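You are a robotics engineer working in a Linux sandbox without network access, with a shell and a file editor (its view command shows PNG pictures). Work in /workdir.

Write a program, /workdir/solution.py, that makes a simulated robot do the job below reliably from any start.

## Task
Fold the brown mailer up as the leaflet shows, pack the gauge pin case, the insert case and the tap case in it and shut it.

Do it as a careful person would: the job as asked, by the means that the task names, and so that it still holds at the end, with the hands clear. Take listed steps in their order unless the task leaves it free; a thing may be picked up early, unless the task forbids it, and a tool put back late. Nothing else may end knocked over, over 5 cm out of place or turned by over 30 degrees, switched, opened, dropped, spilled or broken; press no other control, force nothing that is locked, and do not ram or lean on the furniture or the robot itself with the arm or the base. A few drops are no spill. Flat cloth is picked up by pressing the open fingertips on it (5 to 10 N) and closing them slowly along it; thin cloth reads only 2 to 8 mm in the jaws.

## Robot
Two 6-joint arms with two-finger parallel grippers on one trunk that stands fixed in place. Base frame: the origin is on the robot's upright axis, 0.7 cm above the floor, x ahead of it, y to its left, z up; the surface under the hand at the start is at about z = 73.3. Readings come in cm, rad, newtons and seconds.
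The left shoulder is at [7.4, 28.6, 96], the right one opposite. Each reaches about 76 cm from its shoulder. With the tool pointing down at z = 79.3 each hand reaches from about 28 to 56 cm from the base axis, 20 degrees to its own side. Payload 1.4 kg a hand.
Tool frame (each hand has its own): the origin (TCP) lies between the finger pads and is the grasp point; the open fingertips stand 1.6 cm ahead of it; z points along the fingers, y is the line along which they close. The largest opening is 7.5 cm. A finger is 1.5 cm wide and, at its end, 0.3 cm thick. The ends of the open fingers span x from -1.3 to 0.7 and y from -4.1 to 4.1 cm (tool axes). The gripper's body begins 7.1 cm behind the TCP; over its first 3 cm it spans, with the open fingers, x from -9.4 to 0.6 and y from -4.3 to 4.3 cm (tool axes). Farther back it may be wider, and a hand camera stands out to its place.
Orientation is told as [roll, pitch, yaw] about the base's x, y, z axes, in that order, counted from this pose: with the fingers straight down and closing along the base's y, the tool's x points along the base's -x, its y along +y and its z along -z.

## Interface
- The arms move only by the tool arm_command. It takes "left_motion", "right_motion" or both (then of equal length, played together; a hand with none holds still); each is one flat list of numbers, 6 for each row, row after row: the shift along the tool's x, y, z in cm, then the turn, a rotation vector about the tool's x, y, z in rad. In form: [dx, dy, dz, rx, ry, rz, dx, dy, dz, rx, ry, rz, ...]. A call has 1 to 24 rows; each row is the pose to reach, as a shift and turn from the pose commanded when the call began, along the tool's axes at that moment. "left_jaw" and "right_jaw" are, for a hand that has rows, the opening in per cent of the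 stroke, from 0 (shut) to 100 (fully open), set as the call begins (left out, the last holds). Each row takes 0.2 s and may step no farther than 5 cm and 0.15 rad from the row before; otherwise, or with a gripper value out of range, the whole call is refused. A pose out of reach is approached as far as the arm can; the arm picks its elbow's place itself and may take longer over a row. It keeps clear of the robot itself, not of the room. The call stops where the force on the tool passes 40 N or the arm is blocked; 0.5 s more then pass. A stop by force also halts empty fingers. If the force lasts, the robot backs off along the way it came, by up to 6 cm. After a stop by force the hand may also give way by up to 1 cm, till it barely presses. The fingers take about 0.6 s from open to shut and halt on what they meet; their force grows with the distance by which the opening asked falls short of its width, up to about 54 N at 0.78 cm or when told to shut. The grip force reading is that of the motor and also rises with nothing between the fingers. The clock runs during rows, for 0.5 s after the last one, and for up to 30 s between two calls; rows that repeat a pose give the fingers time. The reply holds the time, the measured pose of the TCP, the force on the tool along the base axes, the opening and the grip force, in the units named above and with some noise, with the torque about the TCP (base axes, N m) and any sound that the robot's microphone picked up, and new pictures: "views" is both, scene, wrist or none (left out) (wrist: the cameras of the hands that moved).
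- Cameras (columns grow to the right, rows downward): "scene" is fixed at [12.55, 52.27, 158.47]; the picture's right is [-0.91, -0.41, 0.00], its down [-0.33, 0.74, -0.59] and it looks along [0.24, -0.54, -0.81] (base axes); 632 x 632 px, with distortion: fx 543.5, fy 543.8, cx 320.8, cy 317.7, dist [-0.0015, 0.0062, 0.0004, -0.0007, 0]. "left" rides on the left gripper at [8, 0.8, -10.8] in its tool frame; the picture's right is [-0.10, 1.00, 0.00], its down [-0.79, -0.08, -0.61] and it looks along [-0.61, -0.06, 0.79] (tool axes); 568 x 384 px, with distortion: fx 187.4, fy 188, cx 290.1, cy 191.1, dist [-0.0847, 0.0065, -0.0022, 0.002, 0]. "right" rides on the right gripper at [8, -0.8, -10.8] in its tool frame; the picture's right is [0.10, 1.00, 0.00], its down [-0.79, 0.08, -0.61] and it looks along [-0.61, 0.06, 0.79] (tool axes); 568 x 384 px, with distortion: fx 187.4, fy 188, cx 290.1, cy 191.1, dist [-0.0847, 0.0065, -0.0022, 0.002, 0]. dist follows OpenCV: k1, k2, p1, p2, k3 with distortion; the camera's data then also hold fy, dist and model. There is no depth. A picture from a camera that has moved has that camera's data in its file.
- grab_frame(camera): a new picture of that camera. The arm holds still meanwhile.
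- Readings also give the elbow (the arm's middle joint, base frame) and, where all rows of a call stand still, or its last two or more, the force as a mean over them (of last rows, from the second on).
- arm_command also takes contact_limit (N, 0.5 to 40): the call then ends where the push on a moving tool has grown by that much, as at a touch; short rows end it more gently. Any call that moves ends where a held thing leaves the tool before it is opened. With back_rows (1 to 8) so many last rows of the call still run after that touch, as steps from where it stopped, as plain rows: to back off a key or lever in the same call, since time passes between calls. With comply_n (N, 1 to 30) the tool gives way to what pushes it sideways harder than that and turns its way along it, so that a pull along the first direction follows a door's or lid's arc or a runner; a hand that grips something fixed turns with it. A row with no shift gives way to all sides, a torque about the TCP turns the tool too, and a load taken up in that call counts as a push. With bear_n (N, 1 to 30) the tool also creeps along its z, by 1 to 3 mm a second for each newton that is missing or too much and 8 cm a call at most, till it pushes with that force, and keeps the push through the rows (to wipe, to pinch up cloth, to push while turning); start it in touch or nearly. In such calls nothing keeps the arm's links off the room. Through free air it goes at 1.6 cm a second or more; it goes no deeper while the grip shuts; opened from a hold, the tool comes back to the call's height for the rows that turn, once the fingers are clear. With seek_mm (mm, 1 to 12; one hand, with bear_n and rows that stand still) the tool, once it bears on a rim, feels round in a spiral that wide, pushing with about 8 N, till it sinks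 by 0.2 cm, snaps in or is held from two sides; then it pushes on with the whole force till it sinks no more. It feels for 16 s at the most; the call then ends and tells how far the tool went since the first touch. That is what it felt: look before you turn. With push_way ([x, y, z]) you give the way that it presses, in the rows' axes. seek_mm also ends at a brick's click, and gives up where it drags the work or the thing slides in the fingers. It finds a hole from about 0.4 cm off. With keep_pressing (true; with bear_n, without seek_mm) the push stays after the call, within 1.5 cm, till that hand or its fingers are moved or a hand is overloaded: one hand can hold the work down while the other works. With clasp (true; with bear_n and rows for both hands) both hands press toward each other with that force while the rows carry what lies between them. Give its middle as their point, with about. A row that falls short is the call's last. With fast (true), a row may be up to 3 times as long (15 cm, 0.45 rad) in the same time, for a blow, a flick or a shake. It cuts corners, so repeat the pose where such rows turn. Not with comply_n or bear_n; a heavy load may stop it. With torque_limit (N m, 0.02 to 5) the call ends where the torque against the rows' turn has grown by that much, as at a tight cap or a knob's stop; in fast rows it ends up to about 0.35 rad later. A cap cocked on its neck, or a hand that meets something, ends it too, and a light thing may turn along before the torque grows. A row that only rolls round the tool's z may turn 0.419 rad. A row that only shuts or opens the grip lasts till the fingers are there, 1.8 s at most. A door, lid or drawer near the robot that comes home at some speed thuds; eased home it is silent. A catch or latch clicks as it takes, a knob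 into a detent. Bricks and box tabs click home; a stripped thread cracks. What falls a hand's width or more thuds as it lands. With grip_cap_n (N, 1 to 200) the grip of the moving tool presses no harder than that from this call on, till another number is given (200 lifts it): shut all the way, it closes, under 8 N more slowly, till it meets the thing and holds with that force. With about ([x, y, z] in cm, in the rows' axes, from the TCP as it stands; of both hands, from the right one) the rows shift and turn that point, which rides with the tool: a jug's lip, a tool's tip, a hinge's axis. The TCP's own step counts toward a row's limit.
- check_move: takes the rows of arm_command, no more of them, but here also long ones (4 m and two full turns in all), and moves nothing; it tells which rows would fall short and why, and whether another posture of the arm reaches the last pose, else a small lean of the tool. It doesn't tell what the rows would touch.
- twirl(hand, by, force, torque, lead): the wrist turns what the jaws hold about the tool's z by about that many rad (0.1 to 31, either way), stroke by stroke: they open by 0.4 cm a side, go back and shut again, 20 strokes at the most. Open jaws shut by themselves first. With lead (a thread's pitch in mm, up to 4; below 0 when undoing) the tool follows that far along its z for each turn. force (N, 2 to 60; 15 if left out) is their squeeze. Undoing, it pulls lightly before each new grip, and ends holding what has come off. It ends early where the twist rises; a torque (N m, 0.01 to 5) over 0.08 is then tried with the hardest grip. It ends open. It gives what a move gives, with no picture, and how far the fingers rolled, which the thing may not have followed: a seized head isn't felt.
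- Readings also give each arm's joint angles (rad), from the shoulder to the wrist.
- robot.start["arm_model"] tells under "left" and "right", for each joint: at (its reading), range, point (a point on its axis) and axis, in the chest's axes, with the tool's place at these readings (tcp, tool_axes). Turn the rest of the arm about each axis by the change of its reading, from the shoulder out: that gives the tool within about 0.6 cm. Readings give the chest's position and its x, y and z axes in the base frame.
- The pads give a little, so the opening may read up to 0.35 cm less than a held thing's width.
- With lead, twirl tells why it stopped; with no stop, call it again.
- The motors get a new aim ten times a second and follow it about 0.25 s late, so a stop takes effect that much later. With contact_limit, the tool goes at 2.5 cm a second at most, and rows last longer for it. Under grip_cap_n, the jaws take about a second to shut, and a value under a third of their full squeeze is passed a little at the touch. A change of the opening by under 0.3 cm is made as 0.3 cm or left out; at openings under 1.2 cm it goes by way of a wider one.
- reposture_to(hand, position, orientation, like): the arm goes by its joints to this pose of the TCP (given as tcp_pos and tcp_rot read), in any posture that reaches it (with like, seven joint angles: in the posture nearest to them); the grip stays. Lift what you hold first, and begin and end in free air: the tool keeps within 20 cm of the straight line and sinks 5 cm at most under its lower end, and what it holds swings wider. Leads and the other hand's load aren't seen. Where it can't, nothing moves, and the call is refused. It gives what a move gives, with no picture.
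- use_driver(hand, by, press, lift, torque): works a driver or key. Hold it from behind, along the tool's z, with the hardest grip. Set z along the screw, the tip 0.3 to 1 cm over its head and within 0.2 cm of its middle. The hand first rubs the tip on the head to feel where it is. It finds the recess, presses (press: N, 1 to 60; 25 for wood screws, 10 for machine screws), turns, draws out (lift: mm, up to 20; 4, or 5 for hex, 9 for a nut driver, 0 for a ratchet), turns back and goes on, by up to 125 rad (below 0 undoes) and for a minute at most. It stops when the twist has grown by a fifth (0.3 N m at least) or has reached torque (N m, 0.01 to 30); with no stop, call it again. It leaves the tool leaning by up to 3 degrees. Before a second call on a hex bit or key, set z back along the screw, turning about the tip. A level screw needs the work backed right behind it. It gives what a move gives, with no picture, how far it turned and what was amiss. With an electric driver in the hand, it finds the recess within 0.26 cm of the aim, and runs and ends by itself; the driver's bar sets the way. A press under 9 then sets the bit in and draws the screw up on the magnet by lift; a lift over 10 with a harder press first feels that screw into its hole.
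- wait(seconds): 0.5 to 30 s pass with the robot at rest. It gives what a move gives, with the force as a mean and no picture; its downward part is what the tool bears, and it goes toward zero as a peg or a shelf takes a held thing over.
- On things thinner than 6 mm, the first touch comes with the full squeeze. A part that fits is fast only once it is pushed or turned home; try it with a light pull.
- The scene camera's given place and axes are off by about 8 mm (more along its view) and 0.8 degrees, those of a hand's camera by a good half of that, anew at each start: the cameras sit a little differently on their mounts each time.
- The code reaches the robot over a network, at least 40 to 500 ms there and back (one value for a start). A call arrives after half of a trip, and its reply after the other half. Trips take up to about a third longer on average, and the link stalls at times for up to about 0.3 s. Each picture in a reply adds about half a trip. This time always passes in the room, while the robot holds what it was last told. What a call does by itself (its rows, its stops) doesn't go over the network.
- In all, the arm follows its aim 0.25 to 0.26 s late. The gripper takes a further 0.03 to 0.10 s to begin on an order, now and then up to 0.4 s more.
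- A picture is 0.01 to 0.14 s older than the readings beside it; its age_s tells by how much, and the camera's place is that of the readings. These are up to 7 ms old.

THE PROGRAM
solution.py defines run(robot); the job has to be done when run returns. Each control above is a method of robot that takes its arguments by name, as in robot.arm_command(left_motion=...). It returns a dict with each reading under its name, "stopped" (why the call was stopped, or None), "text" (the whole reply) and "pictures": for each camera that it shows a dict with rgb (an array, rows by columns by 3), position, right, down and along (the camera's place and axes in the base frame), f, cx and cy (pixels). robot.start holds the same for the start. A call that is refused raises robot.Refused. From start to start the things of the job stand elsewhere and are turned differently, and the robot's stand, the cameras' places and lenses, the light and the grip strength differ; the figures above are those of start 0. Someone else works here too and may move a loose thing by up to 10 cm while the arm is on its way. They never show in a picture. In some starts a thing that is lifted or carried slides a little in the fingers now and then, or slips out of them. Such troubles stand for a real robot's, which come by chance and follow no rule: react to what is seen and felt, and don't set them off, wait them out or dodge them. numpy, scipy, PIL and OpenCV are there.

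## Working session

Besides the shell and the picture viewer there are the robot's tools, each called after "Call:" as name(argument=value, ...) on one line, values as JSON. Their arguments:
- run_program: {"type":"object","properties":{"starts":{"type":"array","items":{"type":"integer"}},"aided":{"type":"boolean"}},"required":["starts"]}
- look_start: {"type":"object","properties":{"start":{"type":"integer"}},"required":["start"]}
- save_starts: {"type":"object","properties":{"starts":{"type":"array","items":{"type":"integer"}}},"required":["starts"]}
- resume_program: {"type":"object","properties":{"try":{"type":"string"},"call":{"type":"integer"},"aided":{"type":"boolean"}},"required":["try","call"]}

Start 0 reads:
time_s: 0.0
left_tcp_pos: [27.04, 4.0, 94.53]
left_tcp_rot: [0.002, -0.008, -0.01]
left_wrist_force: [0.6, -0.1, 0.7]
left_torque: [-0.01, 0.01, 0.0]
left_gripper_width: 7.5
left_grasp_force: 0.1
left_joint angles: [0.801, 0.354, 0.0, 1.543, 1.239, 1.58, 0.789]
left_elbow: [13.81, 22.01, 120.81]
right_tcp_pos: [33.36, -20.73, 97.43]
right_tcp_rot: [0.012, 0.007, 0.007]
right_wrist_force: [0.1, 0.0, 0.4]
right_torque: [-0.02, 0.01, -0.01]
right_gripper_width: 7.5
right_grasp_force: 0.1
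right_joint angles: [0.278, 0.227, 0.0, 1.595, 1.321, 1.557, 0.272]
right_elbow: [13.61, -27.8, 121.72]
chest position: [-0.0, -0.01, 96.02]
chest axes: [[1.0, 0.0, 0.0], [0.0, 1.0, 0.0], [0.0, 0.0, 1.0]]
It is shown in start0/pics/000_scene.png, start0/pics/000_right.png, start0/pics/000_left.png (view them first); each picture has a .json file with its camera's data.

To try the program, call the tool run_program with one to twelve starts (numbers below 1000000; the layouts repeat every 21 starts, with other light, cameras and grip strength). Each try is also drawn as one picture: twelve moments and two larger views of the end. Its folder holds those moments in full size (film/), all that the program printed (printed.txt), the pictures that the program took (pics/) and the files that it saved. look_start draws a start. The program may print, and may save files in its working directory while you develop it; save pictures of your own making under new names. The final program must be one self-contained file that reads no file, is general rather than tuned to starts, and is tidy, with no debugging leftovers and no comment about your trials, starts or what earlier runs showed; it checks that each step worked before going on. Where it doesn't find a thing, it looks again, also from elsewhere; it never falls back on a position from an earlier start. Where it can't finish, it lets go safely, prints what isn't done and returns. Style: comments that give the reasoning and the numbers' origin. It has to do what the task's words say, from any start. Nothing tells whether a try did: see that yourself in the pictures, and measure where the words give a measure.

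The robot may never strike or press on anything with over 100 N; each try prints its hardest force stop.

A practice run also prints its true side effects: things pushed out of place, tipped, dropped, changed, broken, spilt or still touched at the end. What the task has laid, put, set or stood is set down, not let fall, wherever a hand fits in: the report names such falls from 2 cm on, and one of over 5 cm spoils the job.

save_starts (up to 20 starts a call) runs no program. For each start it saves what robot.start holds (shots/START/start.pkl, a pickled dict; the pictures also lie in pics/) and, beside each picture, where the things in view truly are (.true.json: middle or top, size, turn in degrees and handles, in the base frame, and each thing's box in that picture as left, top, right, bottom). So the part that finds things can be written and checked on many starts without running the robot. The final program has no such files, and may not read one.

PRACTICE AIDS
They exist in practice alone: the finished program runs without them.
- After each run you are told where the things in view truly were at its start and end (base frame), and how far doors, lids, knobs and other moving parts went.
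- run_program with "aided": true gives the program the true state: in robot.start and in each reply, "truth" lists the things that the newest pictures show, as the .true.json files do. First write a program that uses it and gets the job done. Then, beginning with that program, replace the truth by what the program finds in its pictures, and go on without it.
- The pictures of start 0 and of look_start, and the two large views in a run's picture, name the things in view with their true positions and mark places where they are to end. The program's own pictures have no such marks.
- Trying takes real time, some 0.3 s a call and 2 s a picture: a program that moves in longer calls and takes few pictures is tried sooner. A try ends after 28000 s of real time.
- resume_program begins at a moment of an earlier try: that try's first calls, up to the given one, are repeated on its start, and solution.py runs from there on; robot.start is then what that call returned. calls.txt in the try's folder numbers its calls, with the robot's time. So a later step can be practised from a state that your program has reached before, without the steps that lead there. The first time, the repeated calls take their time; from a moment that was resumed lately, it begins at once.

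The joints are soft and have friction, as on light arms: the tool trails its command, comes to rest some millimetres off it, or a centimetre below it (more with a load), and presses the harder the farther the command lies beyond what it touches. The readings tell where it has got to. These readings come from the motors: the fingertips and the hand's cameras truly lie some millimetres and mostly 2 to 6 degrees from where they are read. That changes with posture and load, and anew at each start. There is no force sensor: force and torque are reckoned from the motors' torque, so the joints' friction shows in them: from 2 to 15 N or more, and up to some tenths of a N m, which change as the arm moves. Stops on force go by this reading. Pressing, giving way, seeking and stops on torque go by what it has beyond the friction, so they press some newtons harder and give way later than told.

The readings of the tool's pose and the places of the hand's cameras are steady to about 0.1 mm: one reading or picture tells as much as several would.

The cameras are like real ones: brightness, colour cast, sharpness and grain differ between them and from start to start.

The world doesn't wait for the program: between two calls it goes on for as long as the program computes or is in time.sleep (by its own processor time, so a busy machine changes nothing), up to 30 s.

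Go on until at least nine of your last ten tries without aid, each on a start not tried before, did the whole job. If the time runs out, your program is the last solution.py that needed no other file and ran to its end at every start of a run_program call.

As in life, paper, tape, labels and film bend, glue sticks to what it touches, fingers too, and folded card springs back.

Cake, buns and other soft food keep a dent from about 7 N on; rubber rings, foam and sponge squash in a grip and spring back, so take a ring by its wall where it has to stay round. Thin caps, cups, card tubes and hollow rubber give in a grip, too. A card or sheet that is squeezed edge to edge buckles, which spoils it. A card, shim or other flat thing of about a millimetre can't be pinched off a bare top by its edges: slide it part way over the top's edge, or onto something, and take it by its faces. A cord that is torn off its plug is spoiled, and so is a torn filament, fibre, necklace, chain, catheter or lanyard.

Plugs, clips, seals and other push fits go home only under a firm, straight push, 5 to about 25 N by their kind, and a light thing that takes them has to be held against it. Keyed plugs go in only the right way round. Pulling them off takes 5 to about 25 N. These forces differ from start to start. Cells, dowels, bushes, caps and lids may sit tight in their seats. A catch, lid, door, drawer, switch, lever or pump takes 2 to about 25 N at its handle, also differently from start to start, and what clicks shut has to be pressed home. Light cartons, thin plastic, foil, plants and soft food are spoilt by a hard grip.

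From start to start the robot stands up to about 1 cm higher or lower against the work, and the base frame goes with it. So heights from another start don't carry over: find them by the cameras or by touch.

```bash
cd /workdir; ls -laR . | head -50; cat start0/pics/*.json; nproc; free -g
```

```text
.:
total 16
drwxr-xr-x  4 agent agent 4096 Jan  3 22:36 .
drwxr-xr-x 22 root  root  4096 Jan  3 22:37 ..
drwxr-xr-x  2 agent agent 4096 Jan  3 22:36 pics
drwxr-xr-x  3 agent agent 4096 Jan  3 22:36 start0

./pics:
total 8
drwxr-xr-x 2 agent agent 4096 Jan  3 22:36 .
drwxr-xr-x 4 agent agent 4096 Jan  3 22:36 ..

./start0:
total 12
drwxr-xr-x 3 agent agent 4096 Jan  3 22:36 .
drwxr-xr-x 4 agent agent 4096 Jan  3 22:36 ..
drwxr-xr-x 2 agent agent 4096 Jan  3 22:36 pics

./start0/pics:
total 1120
drwxr-xr-x 2 agent agent   4096 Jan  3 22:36 .
drwxr-xr-x 3 agent agent   4096 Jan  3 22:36 ..
-rw-r--r-- 1 agent agent    272 Jan  1  1970 000_left.json
-rw-r--r-- 1 agent agent 342414 Jan  1  1970 000_left.png
-rw-r--r-- 1 agent agent    274 Jan  1  1970 000_right.json
-rw-r--r-- 1 agent agent 304698 Jan  1  1970 000_right.png
-rw-r--r-- 1 agent agent    274 Jan  1  1970 000_scene.json
-rw-r--r-- 1 agent agent 474551 Jan  1  1970 000_scene.png
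{"position": [18.93, 4.82, 105.2], "right": [0.108, 0.9942, 0.0027], "down": [0.7797, -0.0864, 0.6202], "along": [0.6167, -0.0649, -0.7845], "f": 187.4, "cx": 290.1, "cy": 191.1, "fy": 188.0, "dist": [-0.0847, 0.0065, -0.0022, 0.002, 0], "model": "radial", "age_s": 0.031}{"position": [25.39, -21.61, 108.27], "right": [-0.1043, 0.9944, 0.0126], "down": [0.7896, 0.0751, 0.6091], "along": [0.6048, 0.0735, -0.793], "f": 187.4, "cx": 290.1, "cy": 191.1, "fy": 188.0, "dist": [-0.0847, 0.0065, -0.0022, 0.002, 0], "model": "radial", "age_s": 0.043}{"position": [12.55, 52.27, 158.47], "right": [-0.913, -0.408, 0.0], "down": [-0.3304, 0.7392, -0.5868], "along": [0.2394, -0.5358, -0.8097], "f": 543.5, "cx": 320.8, "cy": 317.7, "fy": 543.8, "dist": [-0.0015, 0.0062, 0.0004, -0.0007, 0], "model": "radial", "age_s": 0.032}2
               total        used        free      shared  buff/cache   available
Mem:               3           0           3           0           0           3
Swap:              0           0           0
```

View /workdir/start0/pics/000_scene.png

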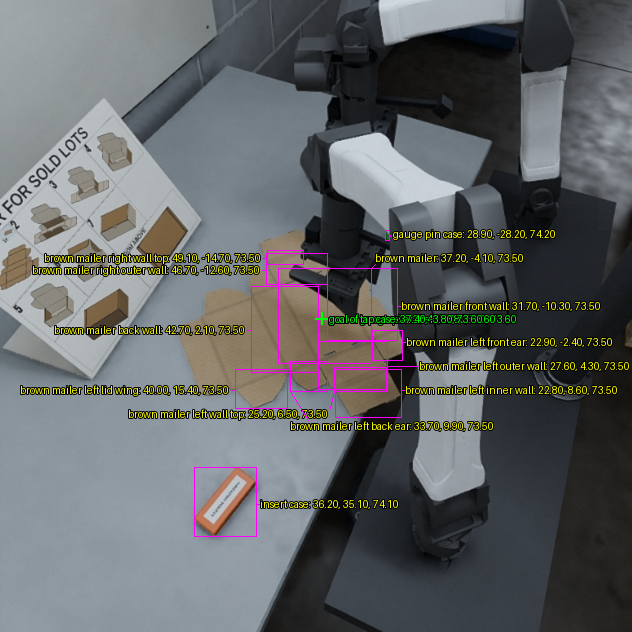

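View /workdir/start0/pics/000_right.png

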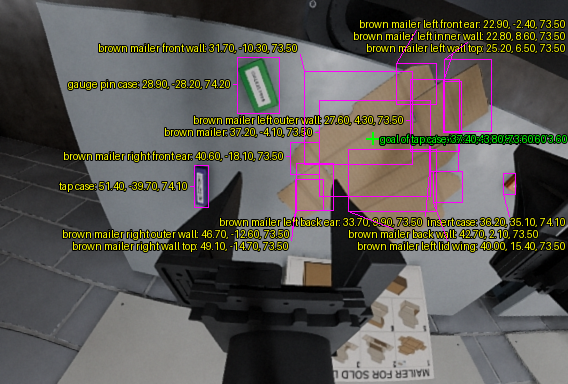

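View /workdir/start0/pics/000_left.png

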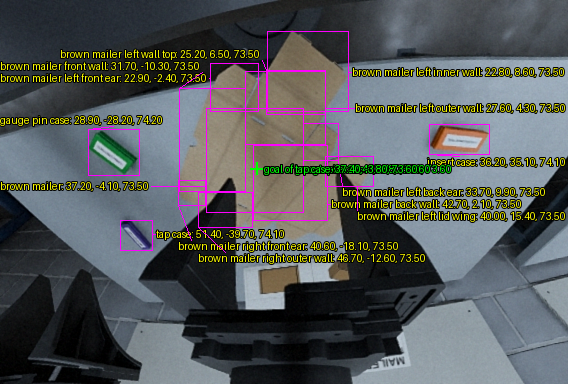

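Call:
save_starts(starts=[0,1,2,3,4,5,6,7,8,9,10,11,12,13,14,15,16,17,18,19])

```text
shots/0: start.pkl, pics/000_scene.true.json, pics/000_right.true.json, pics/000_left.true.json
shots/1: start.pkl, pics/000_scene.true.json, pics/000_right.true.json, pics/000_left.true.json
shots/2: start.pkl, pics/000_scene.true.json, pics/000_right.true.json, pics/000_left.true.json
shots/3: start.pkl, pics/000_scene.true.json, pics/000_right.true.json, pics/000_left.true.json
shots/4: start.pkl, pics/000_scene.true.json, pics/000_right.true.json, pics/000_left.true.json
shots/5: start.pkl, pics/000_scene.true.json, pics/000_right.true.json, pics/000_left.true.json
shots/6: start.pkl, pics/000_scene.true.json, pics/000_right.true.json, pics/000_left.true.json
shots/7: start.pkl, pics/000_scene.true.json, pics/000_right.true.json, pics/000_left.true.json
shots/8: start.pkl, pics/000_scene.true.json, pics/000_right.true.json, pics/000_left.true.json
shots/9: start.pkl, pics/000_scene.true.json, pics/000_right.true.json, pics/000_left.true.json
shots/10: start.pkl, pics/000_scene.true.json, pics/000_right.true.json, pics/000_left.true.json
shots/11: start.pkl, pics/000_scene.true.json, pics/000_right.true.json, pics/000_left.true.json
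shots/12: start.pkl, pics/000_scene.true.json, pics/000_right.true.json, pics/000_left.true.json
shots/13: start.pkl, pics/000_scene.true.json, pics/000_right.true.json, pics/000_left.true.json
shots/14: start.pkl, pics/000_scene.true.json, pics/000_right.true.json, pics/000_left.true.json
shots/15: start.pkl, pics/000_scene.true.json, pics/000_right.true.json, pics/000_left.true.json
shots/16: start.pkl, pics/000_scene.true.json, pics/000_right.true.json, pics/000_left.true.json
shots/17: start.pkl, pics/000_scene.true.json, pics/000_right.true.json, pics/000_left.true.json
shots/18: start.pkl, pics/000_scene.true.json, pics/000_right.true.json, pics/000_left.true.json
shots/19: start.pkl, pics/000_scene.true.json, pics/000_right.true.json, pics/000_left.true.json
```

```bash
cd /workdir; ls -R shots/0; for f in shots/0/pics/*.true.json; do echo $f; cat $f; echo; done; python3 -c "
import pickle
d=pickle.load(open('shots/0/start.pkl','rb'))
for k,v in d.items():
    if k=='pictures':
        for c,p in v.items(): print(c,{a:(b if a!='rgb' else b.shape) for a,b in p.items()})
    else: print(k,v)
"; python3 --version; pip list 2>/dev/null
```

```text
shots/0:
pics
start.pkl

shots/0/pics:
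000_left.json
000_left.png
000_left.true.json
000_right.json
000_right.png
000_right.true.json
000_scene.json
000_scene.png
000_scene.true.json
shots/0/pics/000_left.true.json
{"time_s": 0.0, "things": [{"name": "brown mailer", "centre": [37.2, -4.1, 73.5], "size": [19.6, 10.8, 0.3], "yaw": -42.0, "tilt": 0, "foot_top_z": [73.3, 73.6], "box": [206, 108, 303, 212]}, {"name": "gauge pin case", "centre": [28.9, -28.2, 74.2], "size": [7.4, 4.4, 1.7], "yaw": 29.0, "tilt": 0, "foot_top_z": [73.3, 75.0], "box": [88, 129, 139, 175]}, {"name": "brown mailer inside", "top": [37.4, -3.8, 73.6], "size": [15.2, 8.1], "yaw": -42.0}, {"name": "insert case", "centre": [36.2, 35.1, 74.1], "size": [9.8, 4.0, 1.6], "yaw": 78.0, "tilt": 0, "foot_top_z": [73.3, 74.9], "box": [429, 124, 489, 154]}, {"name": "tap case", "centre": [51.4, -39.7, 74.1], "size": [10.4, 2.6, 1.6], "yaw": 176.0, "tilt": 0, "foot_top_z": [73.3, 74.9], "box": [120, 220, 152, 250]}, {"name": "brown mailer left outer wall", "centre": [27.6, 4.3, 73.5], "moves": "turns", "axis": [0.66, 0.75, 0.0], "pivot": [29.8, 2.4, 73.5], "now": -0.0, "shut_open": [90.0, 0.0], "box": [245, 71, 325, 144]}, {"name": "brown mailer left wall top", "centre": [25.2, 6.5, 73.5], "moves": "turns", "axis": [0.66, 0.75, 0.0], "pivot": [25.5, 6.2, 73.5], "now": 0.0, "shut_open": [90.0, 0.0], "box": [266, 70, 325, 114]}, {"name": "brown mailer left inner wall", "centre": [22.8, 8.6, 73.5], "handles": [[21.3, 10.0, 73.5]], "moves": "turns", "axis": [0.66, 0.75, 0.0], "pivot": [25.0, 6.7, 73.5], "now": 0.0, "shut_open": [90.0, 0.0], "box": [267, 31, 348, 111]}, {"name": "brown mailer left front ear", "centre": [22.9, -2.4, 73.5], "handles": [[21.8, -0.9, 73.5]], "moves": "turns", "axis": [0.66, 0.75, 0.0], "pivot": [24.5, -4.1, 73.5], "now": -0.0,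 "shut_open": [90.0, 0.0], "box": [210, 63, 258, 111]}, {"name": "brown mailer left back ear", "centre": [33.7, 9.9, 73.5], "handles": [[32.1, 10.8, 73.5]], "moves": "turns", "axis": [0.66, 0.75, 0.0], "pivot": [35.6, 8.4, 73.5], "now": 0.0, "shut_open": [90.0, 0.0], "box": [303, 123, 338, 160]}, {"name": "brown mailer right front ear", "centre": [40.6, -18.1, 73.5], "handles": [[42.3, -19.0, 73.5]], "moves": "turns", "axis": [-0.66, -0.75, 0.0], "pivot": [38.7, -16.7, 73.5], "now": -0.0, "shut_open": [90.0, 0.0], "box": [178, 180, 205, 205]}, {"name": "brown mailer front wall", "centre": [31.7, -10.3, 73.5], "moves": "turns", "axis": [-0.75, 0.66, 0.0], "pivot": [33.6, -8.2, 73.5], "now": 0.0, "shut_open": [90.0, 0.0], "box": [179, 88, 245, 191]}, {"name": "brown mailer back wall", "centre": [42.7, 2.1, 73.5], "moves": "turns", "axis": [0.75, -0.66, 0.0], "pivot": [40.7, -0.1, 73.5], "now": -0.0, "shut_open": [90.0, 0.0], "box": [253, 145, 327, 220]}, {"name": "brown mailer left lid wing", "centre": [40.0, 15.4, 73.5], "handles": [[39.3, 17.5, 73.5]], "moves": "turns", "axis": [0.66, 0.75, 0.0], "pivot": [41.5, 13.8, 73.5], "now": 0.0, "shut_open": [90.0, 0.0], "box": [325, 156, 373, 186]}, {"name": "brown mailer right outer wall", "centre": [46.7, -12.6, 73.5], "moves": "turns", "axis": [-0.66, -0.75, 0.0], "pivot": [44.5, -10.6, 73.5], "now": -0.0, "shut_open": [90.0, 0.0], "box": [198, 192, 252, 227]}, {"name": "brown mailer right wall top", "centre": [49.1, -14.7, 73.5], "moves": "turns", "axis": [-0.66, -0.75, 0.0], "pivot": [48.9, -14.5, 73.5], "now": 0.0, "shut_open": [90.0, 0.0]}]}
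shots/0/pics/000_right.true.json
{"time_s": 0.0, "things": [{"name": "brown mailer", "centre": [37.2, -4.1, 73.5], "size": [19.6, 10.8, 0.3], "yaw": -42.0, "tilt": 0, "foot_top_z": [73.3, 73.6], "box": [319, 100, 430, 196]}, {"name": "gauge pin case", "centre": [28.9, -28.2, 74.2], "size": [7.4, 4.4, 1.7], "yaw": 29.0, "tilt": 0, "foot_top_z": [73.3, 75.0], "box": [237, 57, 279, 113]}, {"name": "brown mailer inside", "top": [37.4, -3.8, 73.6], "size": [15.2, 8.1], "yaw": -42.0}, {"name": "insert case", "centre": [36.2, 35.1, 74.1], "size": [9.8, 4.0, 1.6], "yaw": 78.0, "tilt": 0, "foot_top_z": [73.3, 74.9], "box": [503, 173, 515, 194]}, {"name": "tap case", "centre": [51.4, -39.7, 74.1], "size": [10.4, 2.6, 1.6], "yaw": 176.0, "tilt": 0, "foot_top_z": [73.3, 74.9], "box": [194, 165, 208, 207]}, {"name": "brown mailer left outer wall", "centre": [27.6, 4.3, 73.5], "moves": "turns", "axis": [0.66, 0.75, 0.0], "pivot": [29.8, 2.4, 73.5], "now": -0.0, "shut_open": [90.0, 0.0], "box": [410, 79, 459, 151]}, {"name": "brown mailer left wall top", "centre": [25.2, 6.5, 73.5], "moves": "turns", "axis": [0.66, 0.75, 0.0], "pivot": [25.5, 6.2, 73.5], "now": 0.0, "shut_open": [90.0, 0.0], "box": [443, 81, 461, 132]}, {"name": "brown mailer left inner wall", "centre": [22.8, 8.6, 73.5], "handles": [[21.3, 10.0, 73.5]], "moves": "turns", "axis": [0.66, 0.75, 0.0], "pivot": [25.0, 6.7, 73.5], "now": 0.0, "shut_open": [90.0, 0.0], "box": [444, 59, 491, 131]}, {"name": "brown mailer left front ear", "centre": [22.9, -2.4, 73.5], "handles": [[21.8, -0.9, 73.5]], "moves": "turns", "axis": [0.66, 0.75, 0.0], "pivot": [24.5, -4.1, 73.5], "now": -0.0, "shut_open": [90.0, 0.0], "box": [396, 63, 436, 104]}, {"name": "brown mailer left back ear", "centre": [33.7, 9.9, 73.5], "handles": [[32.1, 10.8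, 73.5]], "moves": "turns", "axis": [0.66, 0.75, 0.0], "pivot": [35.6, 8.4, 73.5], "now": 0.0, "shut_open": [90.0, 0.0], "box": [429, 138, 458, 171]}, {"name": "brown mailer right front ear", "centre": [40.6, -18.1, 73.5], "handles": [[42.3, -19.0, 73.5]], "moves": "turns", "axis": [-0.66, -0.75, 0.0], "pivot": [38.7, -16.7, 73.5], "now": -0.0, "shut_open": [90.0, 0.0], "box": [290, 142, 319, 174]}, {"name": "brown mailer front wall", "centre": [31.7, -10.3, 73.5], "moves": "turns", "axis": [-0.75, 0.66, 0.0], "pivot": [33.6, -8.2, 73.5], "now": 0.0, "shut_open": [90.0, 0.0], "box": [304, 71, 412, 164]}, {"name": "brown mailer back wall", "centre": [42.7, 2.1, 73.5], "moves": "turns", "axis": [0.75, -0.66, 0.0], "pivot": [40.7, -0.1, 73.5], "now": -0.0, "shut_open": [90.0, 0.0], "box": [348, 149, 436, 211]}, {"name": "brown mailer left lid wing", "centre": [40.0, 15.4, 73.5], "handles": [[39.3, 17.5, 73.5]], "moves": "turns", "axis": [0.66, 0.75, 0.0], "pivot": [41.5, 13.8, 73.5], "now": 0.0, "shut_open": [90.0, 0.0], "box": [433, 171, 462, 202]}, {"name": "brown mailer right outer wall", "centre": [46.7, -12.6, 73.5], "moves": "turns", "axis": [-0.66, -0.75, 0.0], "pivot": [44.5, -10.6, 73.5], "now": -0.0, "shut_open": [90.0, 0.0], "box": [296, 163, 333, 210]}, {"name": "brown mailer right wall top", "centre": [49.1, -14.7, 73.5], "moves": "turns", "axis": [-0.66, -0.75, 0.0], "pivot": [48.9, -14.5, 73.5], "now": 0.0, "shut_open": [90.0, 0.0], "box": [295, 179, 323, 210]}]}
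shots/0/pics/000_scene.true.json
{"time_s": 0.0, "things": [{"name": "brown mailer", "centre": [37.2, -4.1, 73.5], "size": [19.6, 10.8, 0.3], "yaw": -42.0, "tilt": 0, "foot_top_z": [73.3, 73.6], "box": [278, 268, 371, 363]}, {"name": "gauge pin case", "centre": [28.9, -28.2, 74.2], "size": [7.4, 4.4, 1.7], "yaw": 29.0, "tilt": 0, "foot_top_z": [73.3, 75.0], "box": [385, 230, 389, 240]}, {"name": "brown mailer inside", "top": [37.4, -3.8, 73.6], "size": [15.2, 8.1], "yaw": -42.0}, {"name": "insert case", "centre": [36.2, 35.1, 74.1], "size": [9.8, 4.0, 1.6], "yaw": 78.0, "tilt": 0, "foot_top_z": [73.3, 74.9], "box": [194, 467, 256, 536]}, {"name": "tap case", "centre": [51.4, -39.7, 74.1], "size": [10.4, 2.6, 1.6], "yaw": 176.0, "tilt": 0, "foot_top_z": [73.3, 74.9]}, {"name": "brown mailer left outer wall", "centre": [27.6, 4.3, 73.5], "moves": "turns", "axis": [0.66, 0.75, 0.0], "pivot": [29.8, 2.4, 73.5], "now": -0.0, "shut_open": [90.0, 0.0], "box": [318, 341, 387, 389]}, {"name": "brown mailer left wall top", "centre": [25.2, 6.5, 73.5], "moves": "turns", "axis": [0.66, 0.75, 0.0], "pivot": [25.5, 6.2, 73.5], "now": 0.0, "shut_open": [90.0, 0.0], "box": [334, 367, 386, 391]}, {"name": "brown mailer left inner wall", "centre": [22.8, 8.6, 73.5], "handles": [[21.3, 10.0, 73.5]], "moves": "turns", "axis": [0.66, 0.75, 0.0], "pivot": [25.0, 6.7, 73.5], "now": 0.0, "shut_open": [90.0, 0.0], "box": [335, 369, 401, 417]}, {"name": "brown mailer left front ear", "centre": [22.9, -2.4, 73.5], "handles": [[21.8, -0.9, 73.5]], "moves": "turns", "axis": [0.66, 0.75, 0.0], "pivot": [24.5, -4.1, 73.5], "now": -0.0, "shut_open": [90.0, 0.0], "box": [372, 330, 402, 360]}, {"name": "brown mailer left back ear", "centre": [33.7, 9.9, 73.5], "handles": [[32.1, 10.8, 73.5]], "moves": "turns",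 "axis": [0.66, 0.75, 0.0], "pivot": [35.6, 8.4, 73.5], "now": 0.0, "shut_open": [90.0, 0.0], "box": [290, 361, 327, 391]}, {"name": "brown mailer right front ear", "centre": [40.6, -18.1, 73.5], "handles": [[42.3, -19.0, 73.5]], "moves": "turns", "axis": [-0.66, -0.75, 0.0], "pivot": [38.7, -16.7, 73.5], "now": -0.0, "shut_open": [90.0, 0.0]}, {"name": "brown mailer front wall", "centre": [31.7, -10.3, 73.5], "moves": "turns", "axis": [-0.75, 0.66, 0.0], "pivot": [33.6, -8.2, 73.5], "now": 0.0, "shut_open": [90.0, 0.0], "box": [327, 268, 397, 340]}, {"name": "brown mailer back wall", "centre": [42.7, 2.1, 73.5], "moves": "turns", "axis": [0.75, -0.66, 0.0], "pivot": [40.7, -0.1, 73.5], "now": -0.0, "shut_open": [90.0, 0.0], "box": [251, 286, 318, 372]}, {"name": "brown mailer left lid wing", "centre": [40.0, 15.4, 73.5], "handles": [[39.3, 17.5, 73.5]], "moves": "turns", "axis": [0.66, 0.75, 0.0], "pivot": [41.5, 13.8, 73.5], "now": 0.0, "shut_open": [90.0, 0.0], "box": [235, 369, 287, 408]}, {"name": "brown mailer right outer wall", "centre": [46.7, -12.6, 73.5], "moves": "turns", "axis": [-0.66, -0.75, 0.0], "pivot": [44.5, -10.6, 73.5], "now": -0.0, "shut_open": [90.0, 0.0], "box": [266, 253, 327, 284]}, {"name": "brown mailer right wall top", "centre": [49.1, -14.7, 73.5], "moves": "turns", "axis": [-0.66, -0.75, 0.0], "pivot": [48.9, -14.5, 73.5], "now": 0.0, "shut_open": [90.0, 0.0], "box": [267, 250, 303, 264]}]}
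stopped None
text time_s: 0.0
left_tcp_pos: [27.04, 4.0, 94.53]
left_tcp_rot: [0.002, -0.008, -0.01]
left_wrist_force: [0.6, -0.1, 0.7]
left_torque: [-0.01, 0.01, 0.0]
left_gripper_width: 7.5
left_grasp_force: 0.1
left_joint angles: [0.801, 0.354, 0.0, 1.543, 1.239, 1.58, 0.789]
left_elbow: [13.81, 22.01, 120.81]
right_tcp_pos: [33.36, -20.73, 97.43]
right_tcp_rot: [0.012, 0.007, 0.007]
right_wrist_force: [0.1, 0.0, 0.4]
right_torque: [-0.02, 0.01, -0.01]
right_gripper_width: 7.5
right_grasp_force: 0.1
right_joint angles: [0.278, 0.227, 0.0, 1.595, 1.321, 1.557, 0.272]
right_elbow: [13.61, -27.8, 121.72]
chest position: [-0.0, -0.01, 96.02]
chest axes: [[1.0, 0.0, 0.0], [0.0, 1.0, 0.0], [0.0, 0.0, 1.0]]
time_s 0.0
left_tcp_pos [27.04, 4.0, 94.53]
left_tcp_rot [0.002, -0.008, -0.01]
left_wrist_force [0.6, -0.1, 0.7]
left_torque [-0.01, 0.01, 0.0]
left_gripper_width 7.5
left_grasp_force 0.1
left_joint angles [0.801, 0.354, 0.0, 1.543, 1.239, 1.58, 0.789]
left_elbow [13.81, 22.01, 120.81]
right_tcp_pos [33.36, -20.73, 97.43]
right_tcp_rot [0.012, 0.007, 0.007]
right_wrist_force [0.1, 0.0, 0.4]
right_torque [-0.02, 0.01, -0.01]
right_gripper_width 7.5
right_grasp_force 0.1
right_joint angles [0.278, 0.227, 0.0, 1.595, 1.321, 1.557, 0.272]
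right_elbow [13.61, -27.8, 121.72]
chest position [-0.0, -0.01, 96.02]
chest axes [[1.0, 0.0, 0.0], [0.0, 1.0, 0.0], [0.0, 0.0, 1.0]]
scene {'position': array([ 12.55,  52.27, 158.47]), 'right': array([-0.913, -0.408,  0.   ]), 'down': array([-0.3304,  0.7392, -0.5868]), 'along': array([ 0.2394, -0.5358, -0.8097]), 'f': 543.5, 'cx': 320.8, 'cy': 317.7, 'fy': 543.8, 'dist': array([-0.0015,  0.0062,  0.0004, -0.0007,  0.    ]), 'model': 'radial', 'age_s': 0.032, 'rgb': (632, 632, 3)}
right {'position': array([ 25.39, -21.61, 108.27]), 'right': array([-0.1043,  0.9944,  0.0126]), 'down': array([0.7896, 0.0751, 0.6091]), 'along': array([ 0.6048,  0.0735, -0.793 ]), 'f': 187.4, 'cx': 290.1, 'cy': 191.1, 'fy': 188.0, 'dist': array([-0.0847,  0.0065, -0.0022,  0.002 ,  0.    ]), 'model': 'radial', 'age_s': 0.043, 'rgb': (384, 568, 3)}
left {'position': array([ 18.93,   4.82, 105.2 ]), 'right': array([0.108 , 0.9942, 0.0027]), 'down': array([ 0.7797, -0.0864,  0.6202]), 'along': array([ 0.6167, -0.0649, -0.7845]), 'f': 187.4, 'cx': 290.1, 'cy': 191.1, 'fy': 188.0, 'dist': array([-0.0847,  0.0065, -0.0022,  0.002 ,  0.    ]), 'model': 'radial', 'age_s': 0.031, 'rgb': (384, 568, 3)}
arm_model {'left': {'at': [0.80076, 0.35378, 0.0, 1.54287, 1.23988, 1.57865, 0.78959], 'range': [[-2.58309, 3.01942], [-1.53589, 2.05949], [0.0, 0.0], [0.03491, 3.05433], [-1.53589, 1.53589], [0.03491, 3.10669], [-2.05949, 2.05949]], 'point': [[6.0, 30.0, -4.09], [7.39, 28.56, 0.0], [7.39, 28.56, 0.0], [13.76, 22.0, 24.77], [31.25, 3.95, 22.61], [34.03, 1.09, 15.23], [31.31, 3.93, 11.68]], 'axis': [[0.0, 0.0, -1.0], [0.7179, 0.6961, 0.0], [0.0, 0.0, 0.0], [0.7179, 0.6961, 0.0], [0.7179, 0.6961, 0.0], [0.6961, -0.7179, 0.0051], [-0.0092, -0.0019, 1.0]], 'slides': [False, False, False, False, False, False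, False], 'tcp': [27.03, 4.01, -1.46], 'tool_axes': [[-0.9999, 0.0112, -0.0092], [0.0112, 0.9999, 0.002], [0.0092, 0.0019, -1.0]]}, 'right': {'at': [0.27803, 0.22672, 0.0, 1.59575, 1.32174, 1.55683, 0.27192], 'range': [[-2.58309, 3.01942], [-1.53589, 2.05949], [0.0, 0.0], [0.03491, 3.05433], [-1.53589, 1.53589], [0.03491, 3.10669], [-2.05949, 2.05949]], 'point': [[6.0, -30.0, -4.09], [7.92, -29.45, 0.0], [7.92, -29.45, 0.0], [13.63, -27.82, 25.72], [37.88, -20.9, 25.43], [41.66, -19.82, 18.02], [37.84, -20.86, 14.5]], 'axis': [[0.0, 0.0, 1.0], [-0.2745, 0.9616, 0.0], [0.0, 0.0, 0.0], [-0.2745, 0.9616, 0.0], [-0.2745, 0.9616, 0.0], [-0.9616, -0.2745, 0.0027], [-0.0064, 0.0126, -0.9999]], 'slides': [False, False, False, False, False, False, False], 'tcp': [33.36, -20.72, 1.43], 'tool_axes': [[-1.0, -0.0062, 0.0063], [-0.0061, 0.9999, 0.0127], [-0.0064, 0.0126, -0.9999]]}}
Python 3.13.15
```

Call:
save_starts(starts=[20])

```text
shots/20: start.pkl, pics/000_scene.true.json, pics/000_right.true.json, pics/000_left.true.json
```

```bash
cd /workdir; python3 -c "
import numpy, scipy, PIL, cv2; print(numpy.__version__, scipy.__version__, PIL.__version__, cv2.__version__)
try:
  import matplotlib; print(matplotlib.__version__)
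except Exception as e: print(e)
try:
  import mujoco; print(mujoco.__version__)
except Exception as e: print(e)
"; which gcc g++ cc
mkdir -p tmp; python3 -c "
from PIL import Image
import pickle
for k in range(0,21,6):
  W=Image.new('RGB',(632*3,632*2))
  for i in range(k,min(k+6,21)):
    d=pickle.load(open(f'shots/{i}/start.pkl','rb'))
    W.paste(Image.fromarray(d['pictures']['scene']['rgb']),(632*((i-k)%3),632*((i-k)//3)))
  W.save(f'tmp/scene_{k}.png')
"
python3 - <<'E'
import json
for i in range(21):
    T={}
    for c in ['scene','left','right']:
        for t in json.load(open(f'/workdir/shots/{i}/pics/000_{c}.true.json'))['things']:
            T[t['name']]=t
    print(i)
    for n,t in T.items():
        if 'moves' not in t: print('   ',n,t.get('centre',t.get('top')),t['size'],t['yaw'])
    print('   ',[n[13:] for n,t in T.items() if 'moves' in t])
E
```

```text
2.3.5 1.16.1 12.3.0 4.12.0
No module named 'matplotlib'
3.10.0
0
    brown mailer [37.2, -4.1, 73.5] [19.6, 10.8, 0.3] -42.0
    gauge pin case [28.9, -28.2, 74.2] [7.4, 4.4, 1.7] 29.0
    brown mailer inside [37.4, -3.8, 73.6] [15.2, 8.1] -42.0
    insert case [36.2, 35.1, 74.1] [9.8, 4.0, 1.6] 78.0
    tap case [51.4, -39.7, 74.1] [10.4, 2.6, 1.6] 176.0
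    ['left outer wall', 'left wall top', 'left inner wall', 'left front ear', 'left back ear', 'right front ear', 'front wall', 'back wall', 'left lid wing', 'right outer wall', 'right wall top']
1
    brown mailer [41.6, -2.5, 73.4] [19.6, 10.8, 0.3] -35.0
    gauge pin case [40.9, -23.6, 74.1] [7.4, 4.4, 1.7] -95.0
    brown mailer inside [41.9, -2.2, 73.6] [15.2, 8.1] -35.0
    insert case [30.0, 29.3, 74.1] [9.8, 4.0, 1.6] -68.0
    tap case [64.5, -28.1, 74.1] [10.4, 2.6, 1.6] 48.0
    ['left back ear', 'left wall top', 'left inner wall', 'left outer wall', 'left lid wing', 'left front ear', 'back wall', 'lid', 'front wall', 'tuck flap', 'right front ear']
2
    brown mailer [34.1, 5.8, 74.2] [19.6, 10.8, 0.3] 147.0
    gauge pin case [56.6, -18.3, 74.9] [7.4, 4.4, 1.7] 173.0
    brown mailer inside [33.9, 5.4, 74.3] [15.2, 8.1] 147.0
    insert case [35.9, 30.4, 74.8] [9.8, 4.0, 1.6] -21.0
    tap case [45.4, -25.8, 74.8] [10.4, 2.6, 1.6] -148.0
    ['right front ear', 'right outer wall', 'front wall', 'right wall top', 'right inner wall', 'right back ear', 'back wall', 'left front ear', 'left outer wall', 'right lid wing', 'lid']
3
    brown mailer [42.0, 0.8, 74.2] [19.6, 10.8, 0.3] -110.0
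    gauge pin case [44.8, -24.6, 74.9] [7.4, 4.4, 1.7] -126.0
    brown mailer inside [42.4, 0.6, 74.4] [15.2, 8.1] -110.0
    insert case [55.7, 45.8, 74.9] [9.8, 4.0, 1.6] -39.0
    tap case [61.0, -29.6, 74.9] [10.4, 2.6, 1.6] -155.0
    ['front wall', 'left front ear', 'right front ear', 'left outer wall', 'left wall top', 'right outer wall', 'left inner wall', 'right wall top', 'back wall', 'right inner wall', 'left back ear']
4
    brown mailer [27.7, -5.7, 74.3] [19.6, 10.8, 0.3] -96.0
    gauge pin case [47.8, -45.3, 75.0] [7.4, 4.4, 1.7] 22.0
    brown mailer inside [28.1, -5.8, 74.5] [15.2, 8.1] -96.0
    insert case [49.3, 24.4, 75.0] [9.8, 4.0, 1.6] -136.0
    tap case [29.8, -37.5, 75.0] [10.4, 2.6, 1.6] -122.0
    ['left outer wall', 'left front ear', 'left wall top', 'front wall', 'left back ear', 'back wall', 'right inner wall', 'left inner wall', 'right wall top', 'right outer wall', 'right back ear']
5
    brown mailer [47.5, 2.4, 73.4] [19.6, 10.8, 0.3] -146.0
    gauge pin case [48.7, -32.6, 74.1] [7.4, 4.4, 1.7] 121.0
    brown mailer inside [47.7, 2.1, 73.6] [15.2, 8.1] -146.0
    insert case [50.2, 22.6, 74.1] [9.8, 4.0, 1.6] 164.0
    tap case [43.9, -23.4, 74.1] [10.4, 2.6, 1.6] 12.0
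    ['right front ear', 'right wall top', 'right outer wall', 'right inner wall', 'front wall', 'right back ear', 'left front ear', 'back wall', 'left outer wall', 'right lid wing', 'left wall top']
6
    brown mailer [28.6, 14.2, 74.5] [19.6, 10.8, 0.3] -76.0
    gauge pin case [37.1, -14.2, 75.2] [7.4, 4.4, 1.7] 75.0
    brown mailer inside [28.9, 14.3, 74.6] [15.2, 8.1] -76.0
    insert case [23.7, 50.6, 75.1] [9.8, 4.0, 1.6] -129.0
    tap case [50.4, -22.9, 75.1] [10.4, 2.6, 1.6] 50.0
    ['left back ear', 'left wall top', 'left outer wall', 'left inner wall', 'left lid wing', 'left front ear', 'back wall', 'lid', 'front wall', 'tuck flap', 'right back ear']
7
    brown mailer [40.5, 16.7, 73.9] [19.6, 10.8, 0.3] -151.0
    gauge pin case [25.6, -16.3, 74.6] [7.4, 4.4, 1.7] -16.0
    brown mailer inside [40.7, 16.3, 74.1] [15.2, 8.1] -151.0
    insert case [31.9, 38.1, 74.6] [9.8, 4.0, 1.6] 30.0
    tap case [46.2, -20.6, 74.6] [10.4, 2.6, 1.6] 15.0
    ['right back ear', 'right lid wing', 'right inner wall', 'right wall top', 'front wall', 'right outer wall', 'right front ear', 'lid', 'left front ear', 'back wall', 'tuck flap']
8
    brown mailer [50.5, 20.1, 75.1] [19.6, 10.8, 0.3] 149.0
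    gauge pin case [54.7, -11.8, 75.8] [7.4, 4.4, 1.7] 59.0
    brown mailer inside [50.2, 19.7, 75.3] [15.2, 8.1] 149.0
    insert case [41.1, 57.1, 75.8] [9.8, 4.0, 1.6] -113.0
    tap case [43.3, -17.5, 75.8] [10.4, 2.6, 1.6] -109.0
    ['right inner wall', 'right wall top', 'tuck flap', 'right outer wall', 'right back ear', 'right lid wing', 'lid', 'right front ear', 'left lid wing', 'back wall', 'front wall']
9
    brown mailer [35.7, -3.8, 74.9] [19.6, 10.8, 0.3] -139.0
    gauge pin case [27.0, -37.4, 75.6] [7.4, 4.4, 1.7] -74.0
    brown mailer inside [36.0, -4.1, 75.0] [15.2, 8.1] -139.0
    insert case [43.9, 30.7, 75.5] [9.8, 4.0, 1.6] -101.0
    tap case [43.0, -36.8, 75.5] [10.4, 2.6, 1.6] 102.0
    ['front wall', 'left front ear', 'right front ear', 'right back ear', 'right wall top', 'right outer wall', 'right inner wall', 'left outer wall', 'right lid wing', 'left wall top', 'back wall']
10
    brown mailer [42.4, 4.8, 73.7] [19.6, 10.8, 0.3] -71.0
    gauge pin case [37.5, -19.7, 74.4] [7.4, 4.4, 1.7] -54.0
    brown mailer inside [42.8, 4.9, 73.8] [15.2, 8.1] -71.0
    insert case [49.0, 45.1, 74.3] [9.8, 4.0, 1.6] 170.0
    tap case [56.7, -22.7, 74.3] [10.4, 2.6, 1.6] -79.0
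    ['left front ear', 'left wall top', 'left outer wall', 'left inner wall', 'front wall', 'left back ear', 'back wall', 'left lid wing', 'right front ear', 'right outer wall', 'lid']
11
    brown mailer [47.9, 13.7, 74.2] [19.6, 10.8, 0.3] 150.0
    gauge pin case [54.1, -28.3, 74.9] [7.4, 4.4, 1.7] -70.0
    brown mailer inside [47.7, 13.3, 74.3] [15.2, 8.1] 150.0
    insert case [52.8, 32.0, 74.8] [9.8, 4.0, 1.6] -22.0
    tap case [68.4, -26.4, 74.8] [10.4, 2.6, 1.6] -64.0
    ['right outer wall', 'right wall top', 'tuck flap', 'right back ear', 'right inner wall', 'right front ear', 'lid', 'right lid wing', 'back wall', 'front wall', 'left lid wing']
12
    brown mailer [45.6, 0.8, 74.2] [19.6, 10.8, 0.3] -14.0
    gauge pin case [36.5, -23.0, 74.9] [7.4, 4.4, 1.7] 122.0
    brown mailer inside [45.7, 1.2, 74.4] [15.2, 8.1] -14.0
    insert case [35.8, 40.5, 74.9] [9.8, 4.0, 1.6] -132.0
    tap case [28.6, -14.3, 74.9] [10.4, 2.6, 1.6] -86.0
    ['left back ear', 'left wall top', 'left inner wall', 'left outer wall', 'left lid wing', 'front wall', 'left front ear', 'back wall', 'lid', 'right front ear', 'tuck flap']
13
    brown mailer [26.9, -3.8, 73.2] [19.6, 10.8, 0.3] -104.0
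    gauge pin case [28.2, -38.1, 73.9] [7.4, 4.4, 1.7] -34.0
    brown mailer inside [27.2, -3.9, 73.4] [15.2, 8.1] -104.0
    insert case [31.1, 24.7, 73.9] [9.8, 4.0, 1.6] 56.0
    tap case [40.4, -43.2, 73.9] [10.4, 2.6, 1.6] -41.0
    ['front wall', 'left outer wall', 'back wall', 'left front ear', 'left back ear', 'left wall top', 'left inner wall', 'right outer wall', 'right front ear', 'lid', 'right back ear']
14
    brown mailer [46.9, -3.1, 74.6] [19.6, 10.8, 0.3] -109.0
    gauge pin case [39.8, -37.7, 75.3] [7.4, 4.4, 1.7] 148.0
    brown mailer inside [47.3, -3.3, 74.8] [15.2, 8.1] -109.0
    insert case [55.3, 27.9, 75.3] [9.8, 4.0, 1.6] -166.0
    tap case [50.8, -49.3, 75.3] [10.4, 2.6, 1.6] 100.0
    ['right inner wall', 'right wall top', 'right front ear', 'right outer wall', 'front wall', 'left front ear', 'right back ear', 'left outer wall', 'left wall top', 'right lid wing', 'left inner wall']
15
    brown mailer [40.2, 11.8, 73.1] [19.6, 10.8, 0.3] -53.0
    gauge pin case [44.2, -20.1, 73.8] [7.4, 4.4, 1.7] -37.0
    brown mailer inside [40.6, 12.1, 73.3] [15.2, 8.1] -53.0
    insert case [47.8, 54.9, 73.8] [9.8, 4.0, 1.6] 158.0
    tap case [48.0, -11.5, 73.8] [10.4, 2.6, 1.6] -2.0
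    ['left wall top', 'left outer wall', 'left inner wall', 'front wall', 'left back ear', 'right front ear', 'left front ear', 'left lid wing', 'back wall', 'right outer wall', 'right wall top']
16
    brown mailer [38.7, 11.0, 74.7] [19.6, 10.8, 0.3] 24.0
    gauge pin case [41.4, -38.1, 75.4] [7.4, 4.4, 1.7] 131.0
    brown mailer inside [38.5, 11.4, 74.9] [15.2, 8.1] 24.0
    insert case [34.1, 46.2, 75.4] [9.8, 4.0, 1.6] 170.0
    tap case [56.9, -16.7, 75.4] [10.4, 2.6, 1.6] 12.0
    ['left front ear', 'left wall top', 'left inner wall', 'left outer wall', 'front wall', 'left back ear', 'back wall', 'left lid wing', 'lid', 'right back ear', 'tuck flap']
17
    brown mailer [38.8, 23.7, 73.4] [19.6, 10.8, 0.3] -129.0
    gauge pin case [40.0, -12.1, 74.1] [7.4, 4.4, 1.7] -105.0
    brown mailer inside [39.1, 23.4, 73.5] [15.2, 8.1] -129.0
    insert case [34.5, 47.2, 74.0] [9.8, 4.0, 1.6] 14.0
    tap case [31.8, -28.4, 74.0] [10.4, 2.6, 1.6] -100.0
    ['right inner wall', 'front wall', 'left front ear', 'right wall top', 'right back ear', 'right outer wall', 'left outer wall', 'left wall top', 'right lid wing', 'left inner wall', 'right front ear']
18
    brown mailer [46.1, -0.8, 74.5] [19.6, 10.8, 0.3] 3.0
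    gauge pin case [49.5, -36.2, 75.2] [7.4, 4.4, 1.7] 54.0
    brown mailer inside [46.1, -0.4, 74.6] [15.2, 8.1] 3.0
    insert case [40.2, 46.9, 75.1] [9.8, 4.0, 1.6] 26.0
    tap case [44.0, -21.7, 75.1] [10.4, 2.6, 1.6] -62.0
    ['left lid wing', 'left back ear', 'left outer wall', 'left wall top', 'lid', 'left inner wall', 'back wall', 'tuck flap', 'left front ear', 'right lid wing', 'front wall']
19
    brown mailer [54.4, 13.4, 73.2] [19.6, 10.8, 0.3] 79.0
    gauge pin case [74.8, -13.5, 73.9] [7.4, 4.4, 1.7] 152.0
    brown mailer inside [54.1, 13.5, 73.3] [15.2, 8.1] 79.0
    insert case [68.8, 40.6, 73.8] [9.8, 4.0, 1.6] -118.0
    tap case [49.3, -22.0, 73.8] [10.4, 2.6, 1.6] 66.0
    ['tuck flap', 'lid', 'right lid wing', 'back wall', 'right back ear', 'left lid wing', 'left back ear', 'right outer wall', 'right wall top', 'right inner wall', 'left outer wall']
20
    brown mailer [47.7, 3.8, 74.3] [19.6, 10.8, 0.3] -89.0
    gauge pin case [41.5, -27.0, 75.0] [7.4, 4.4, 1.7] 24.0
    brown mailer inside [48.1, 3.8, 74.4] [15.2, 8.1] -89.0
    insert case [68.5, 25.6, 74.9] [9.8, 4.0, 1.6] 134.0
    tap case [58.8, -16.6, 74.9] [10.4, 2.6, 1.6] -140.0
    ['right front ear', 'right inner wall', 'right wall top', 'right outer wall', 'left front ear', 'front wall', 'right back ear', 'left outer wall', 'left wall top', 'left inner wall', 'back wall']which: no gcc in (/usr/local/sbin:/usr/local/bin:/usr/sbin:/usr/bin:/sbin:/bin)
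which: no g++ in (/usr/local/sbin:/usr/local/bin:/usr/sbin:/usr/bin:/sbin:/bin)
which: no cc in (/usr/local/sbin:/usr/local/bin:/usr/sbin:/usr/bin:/sbin:/bin)
```

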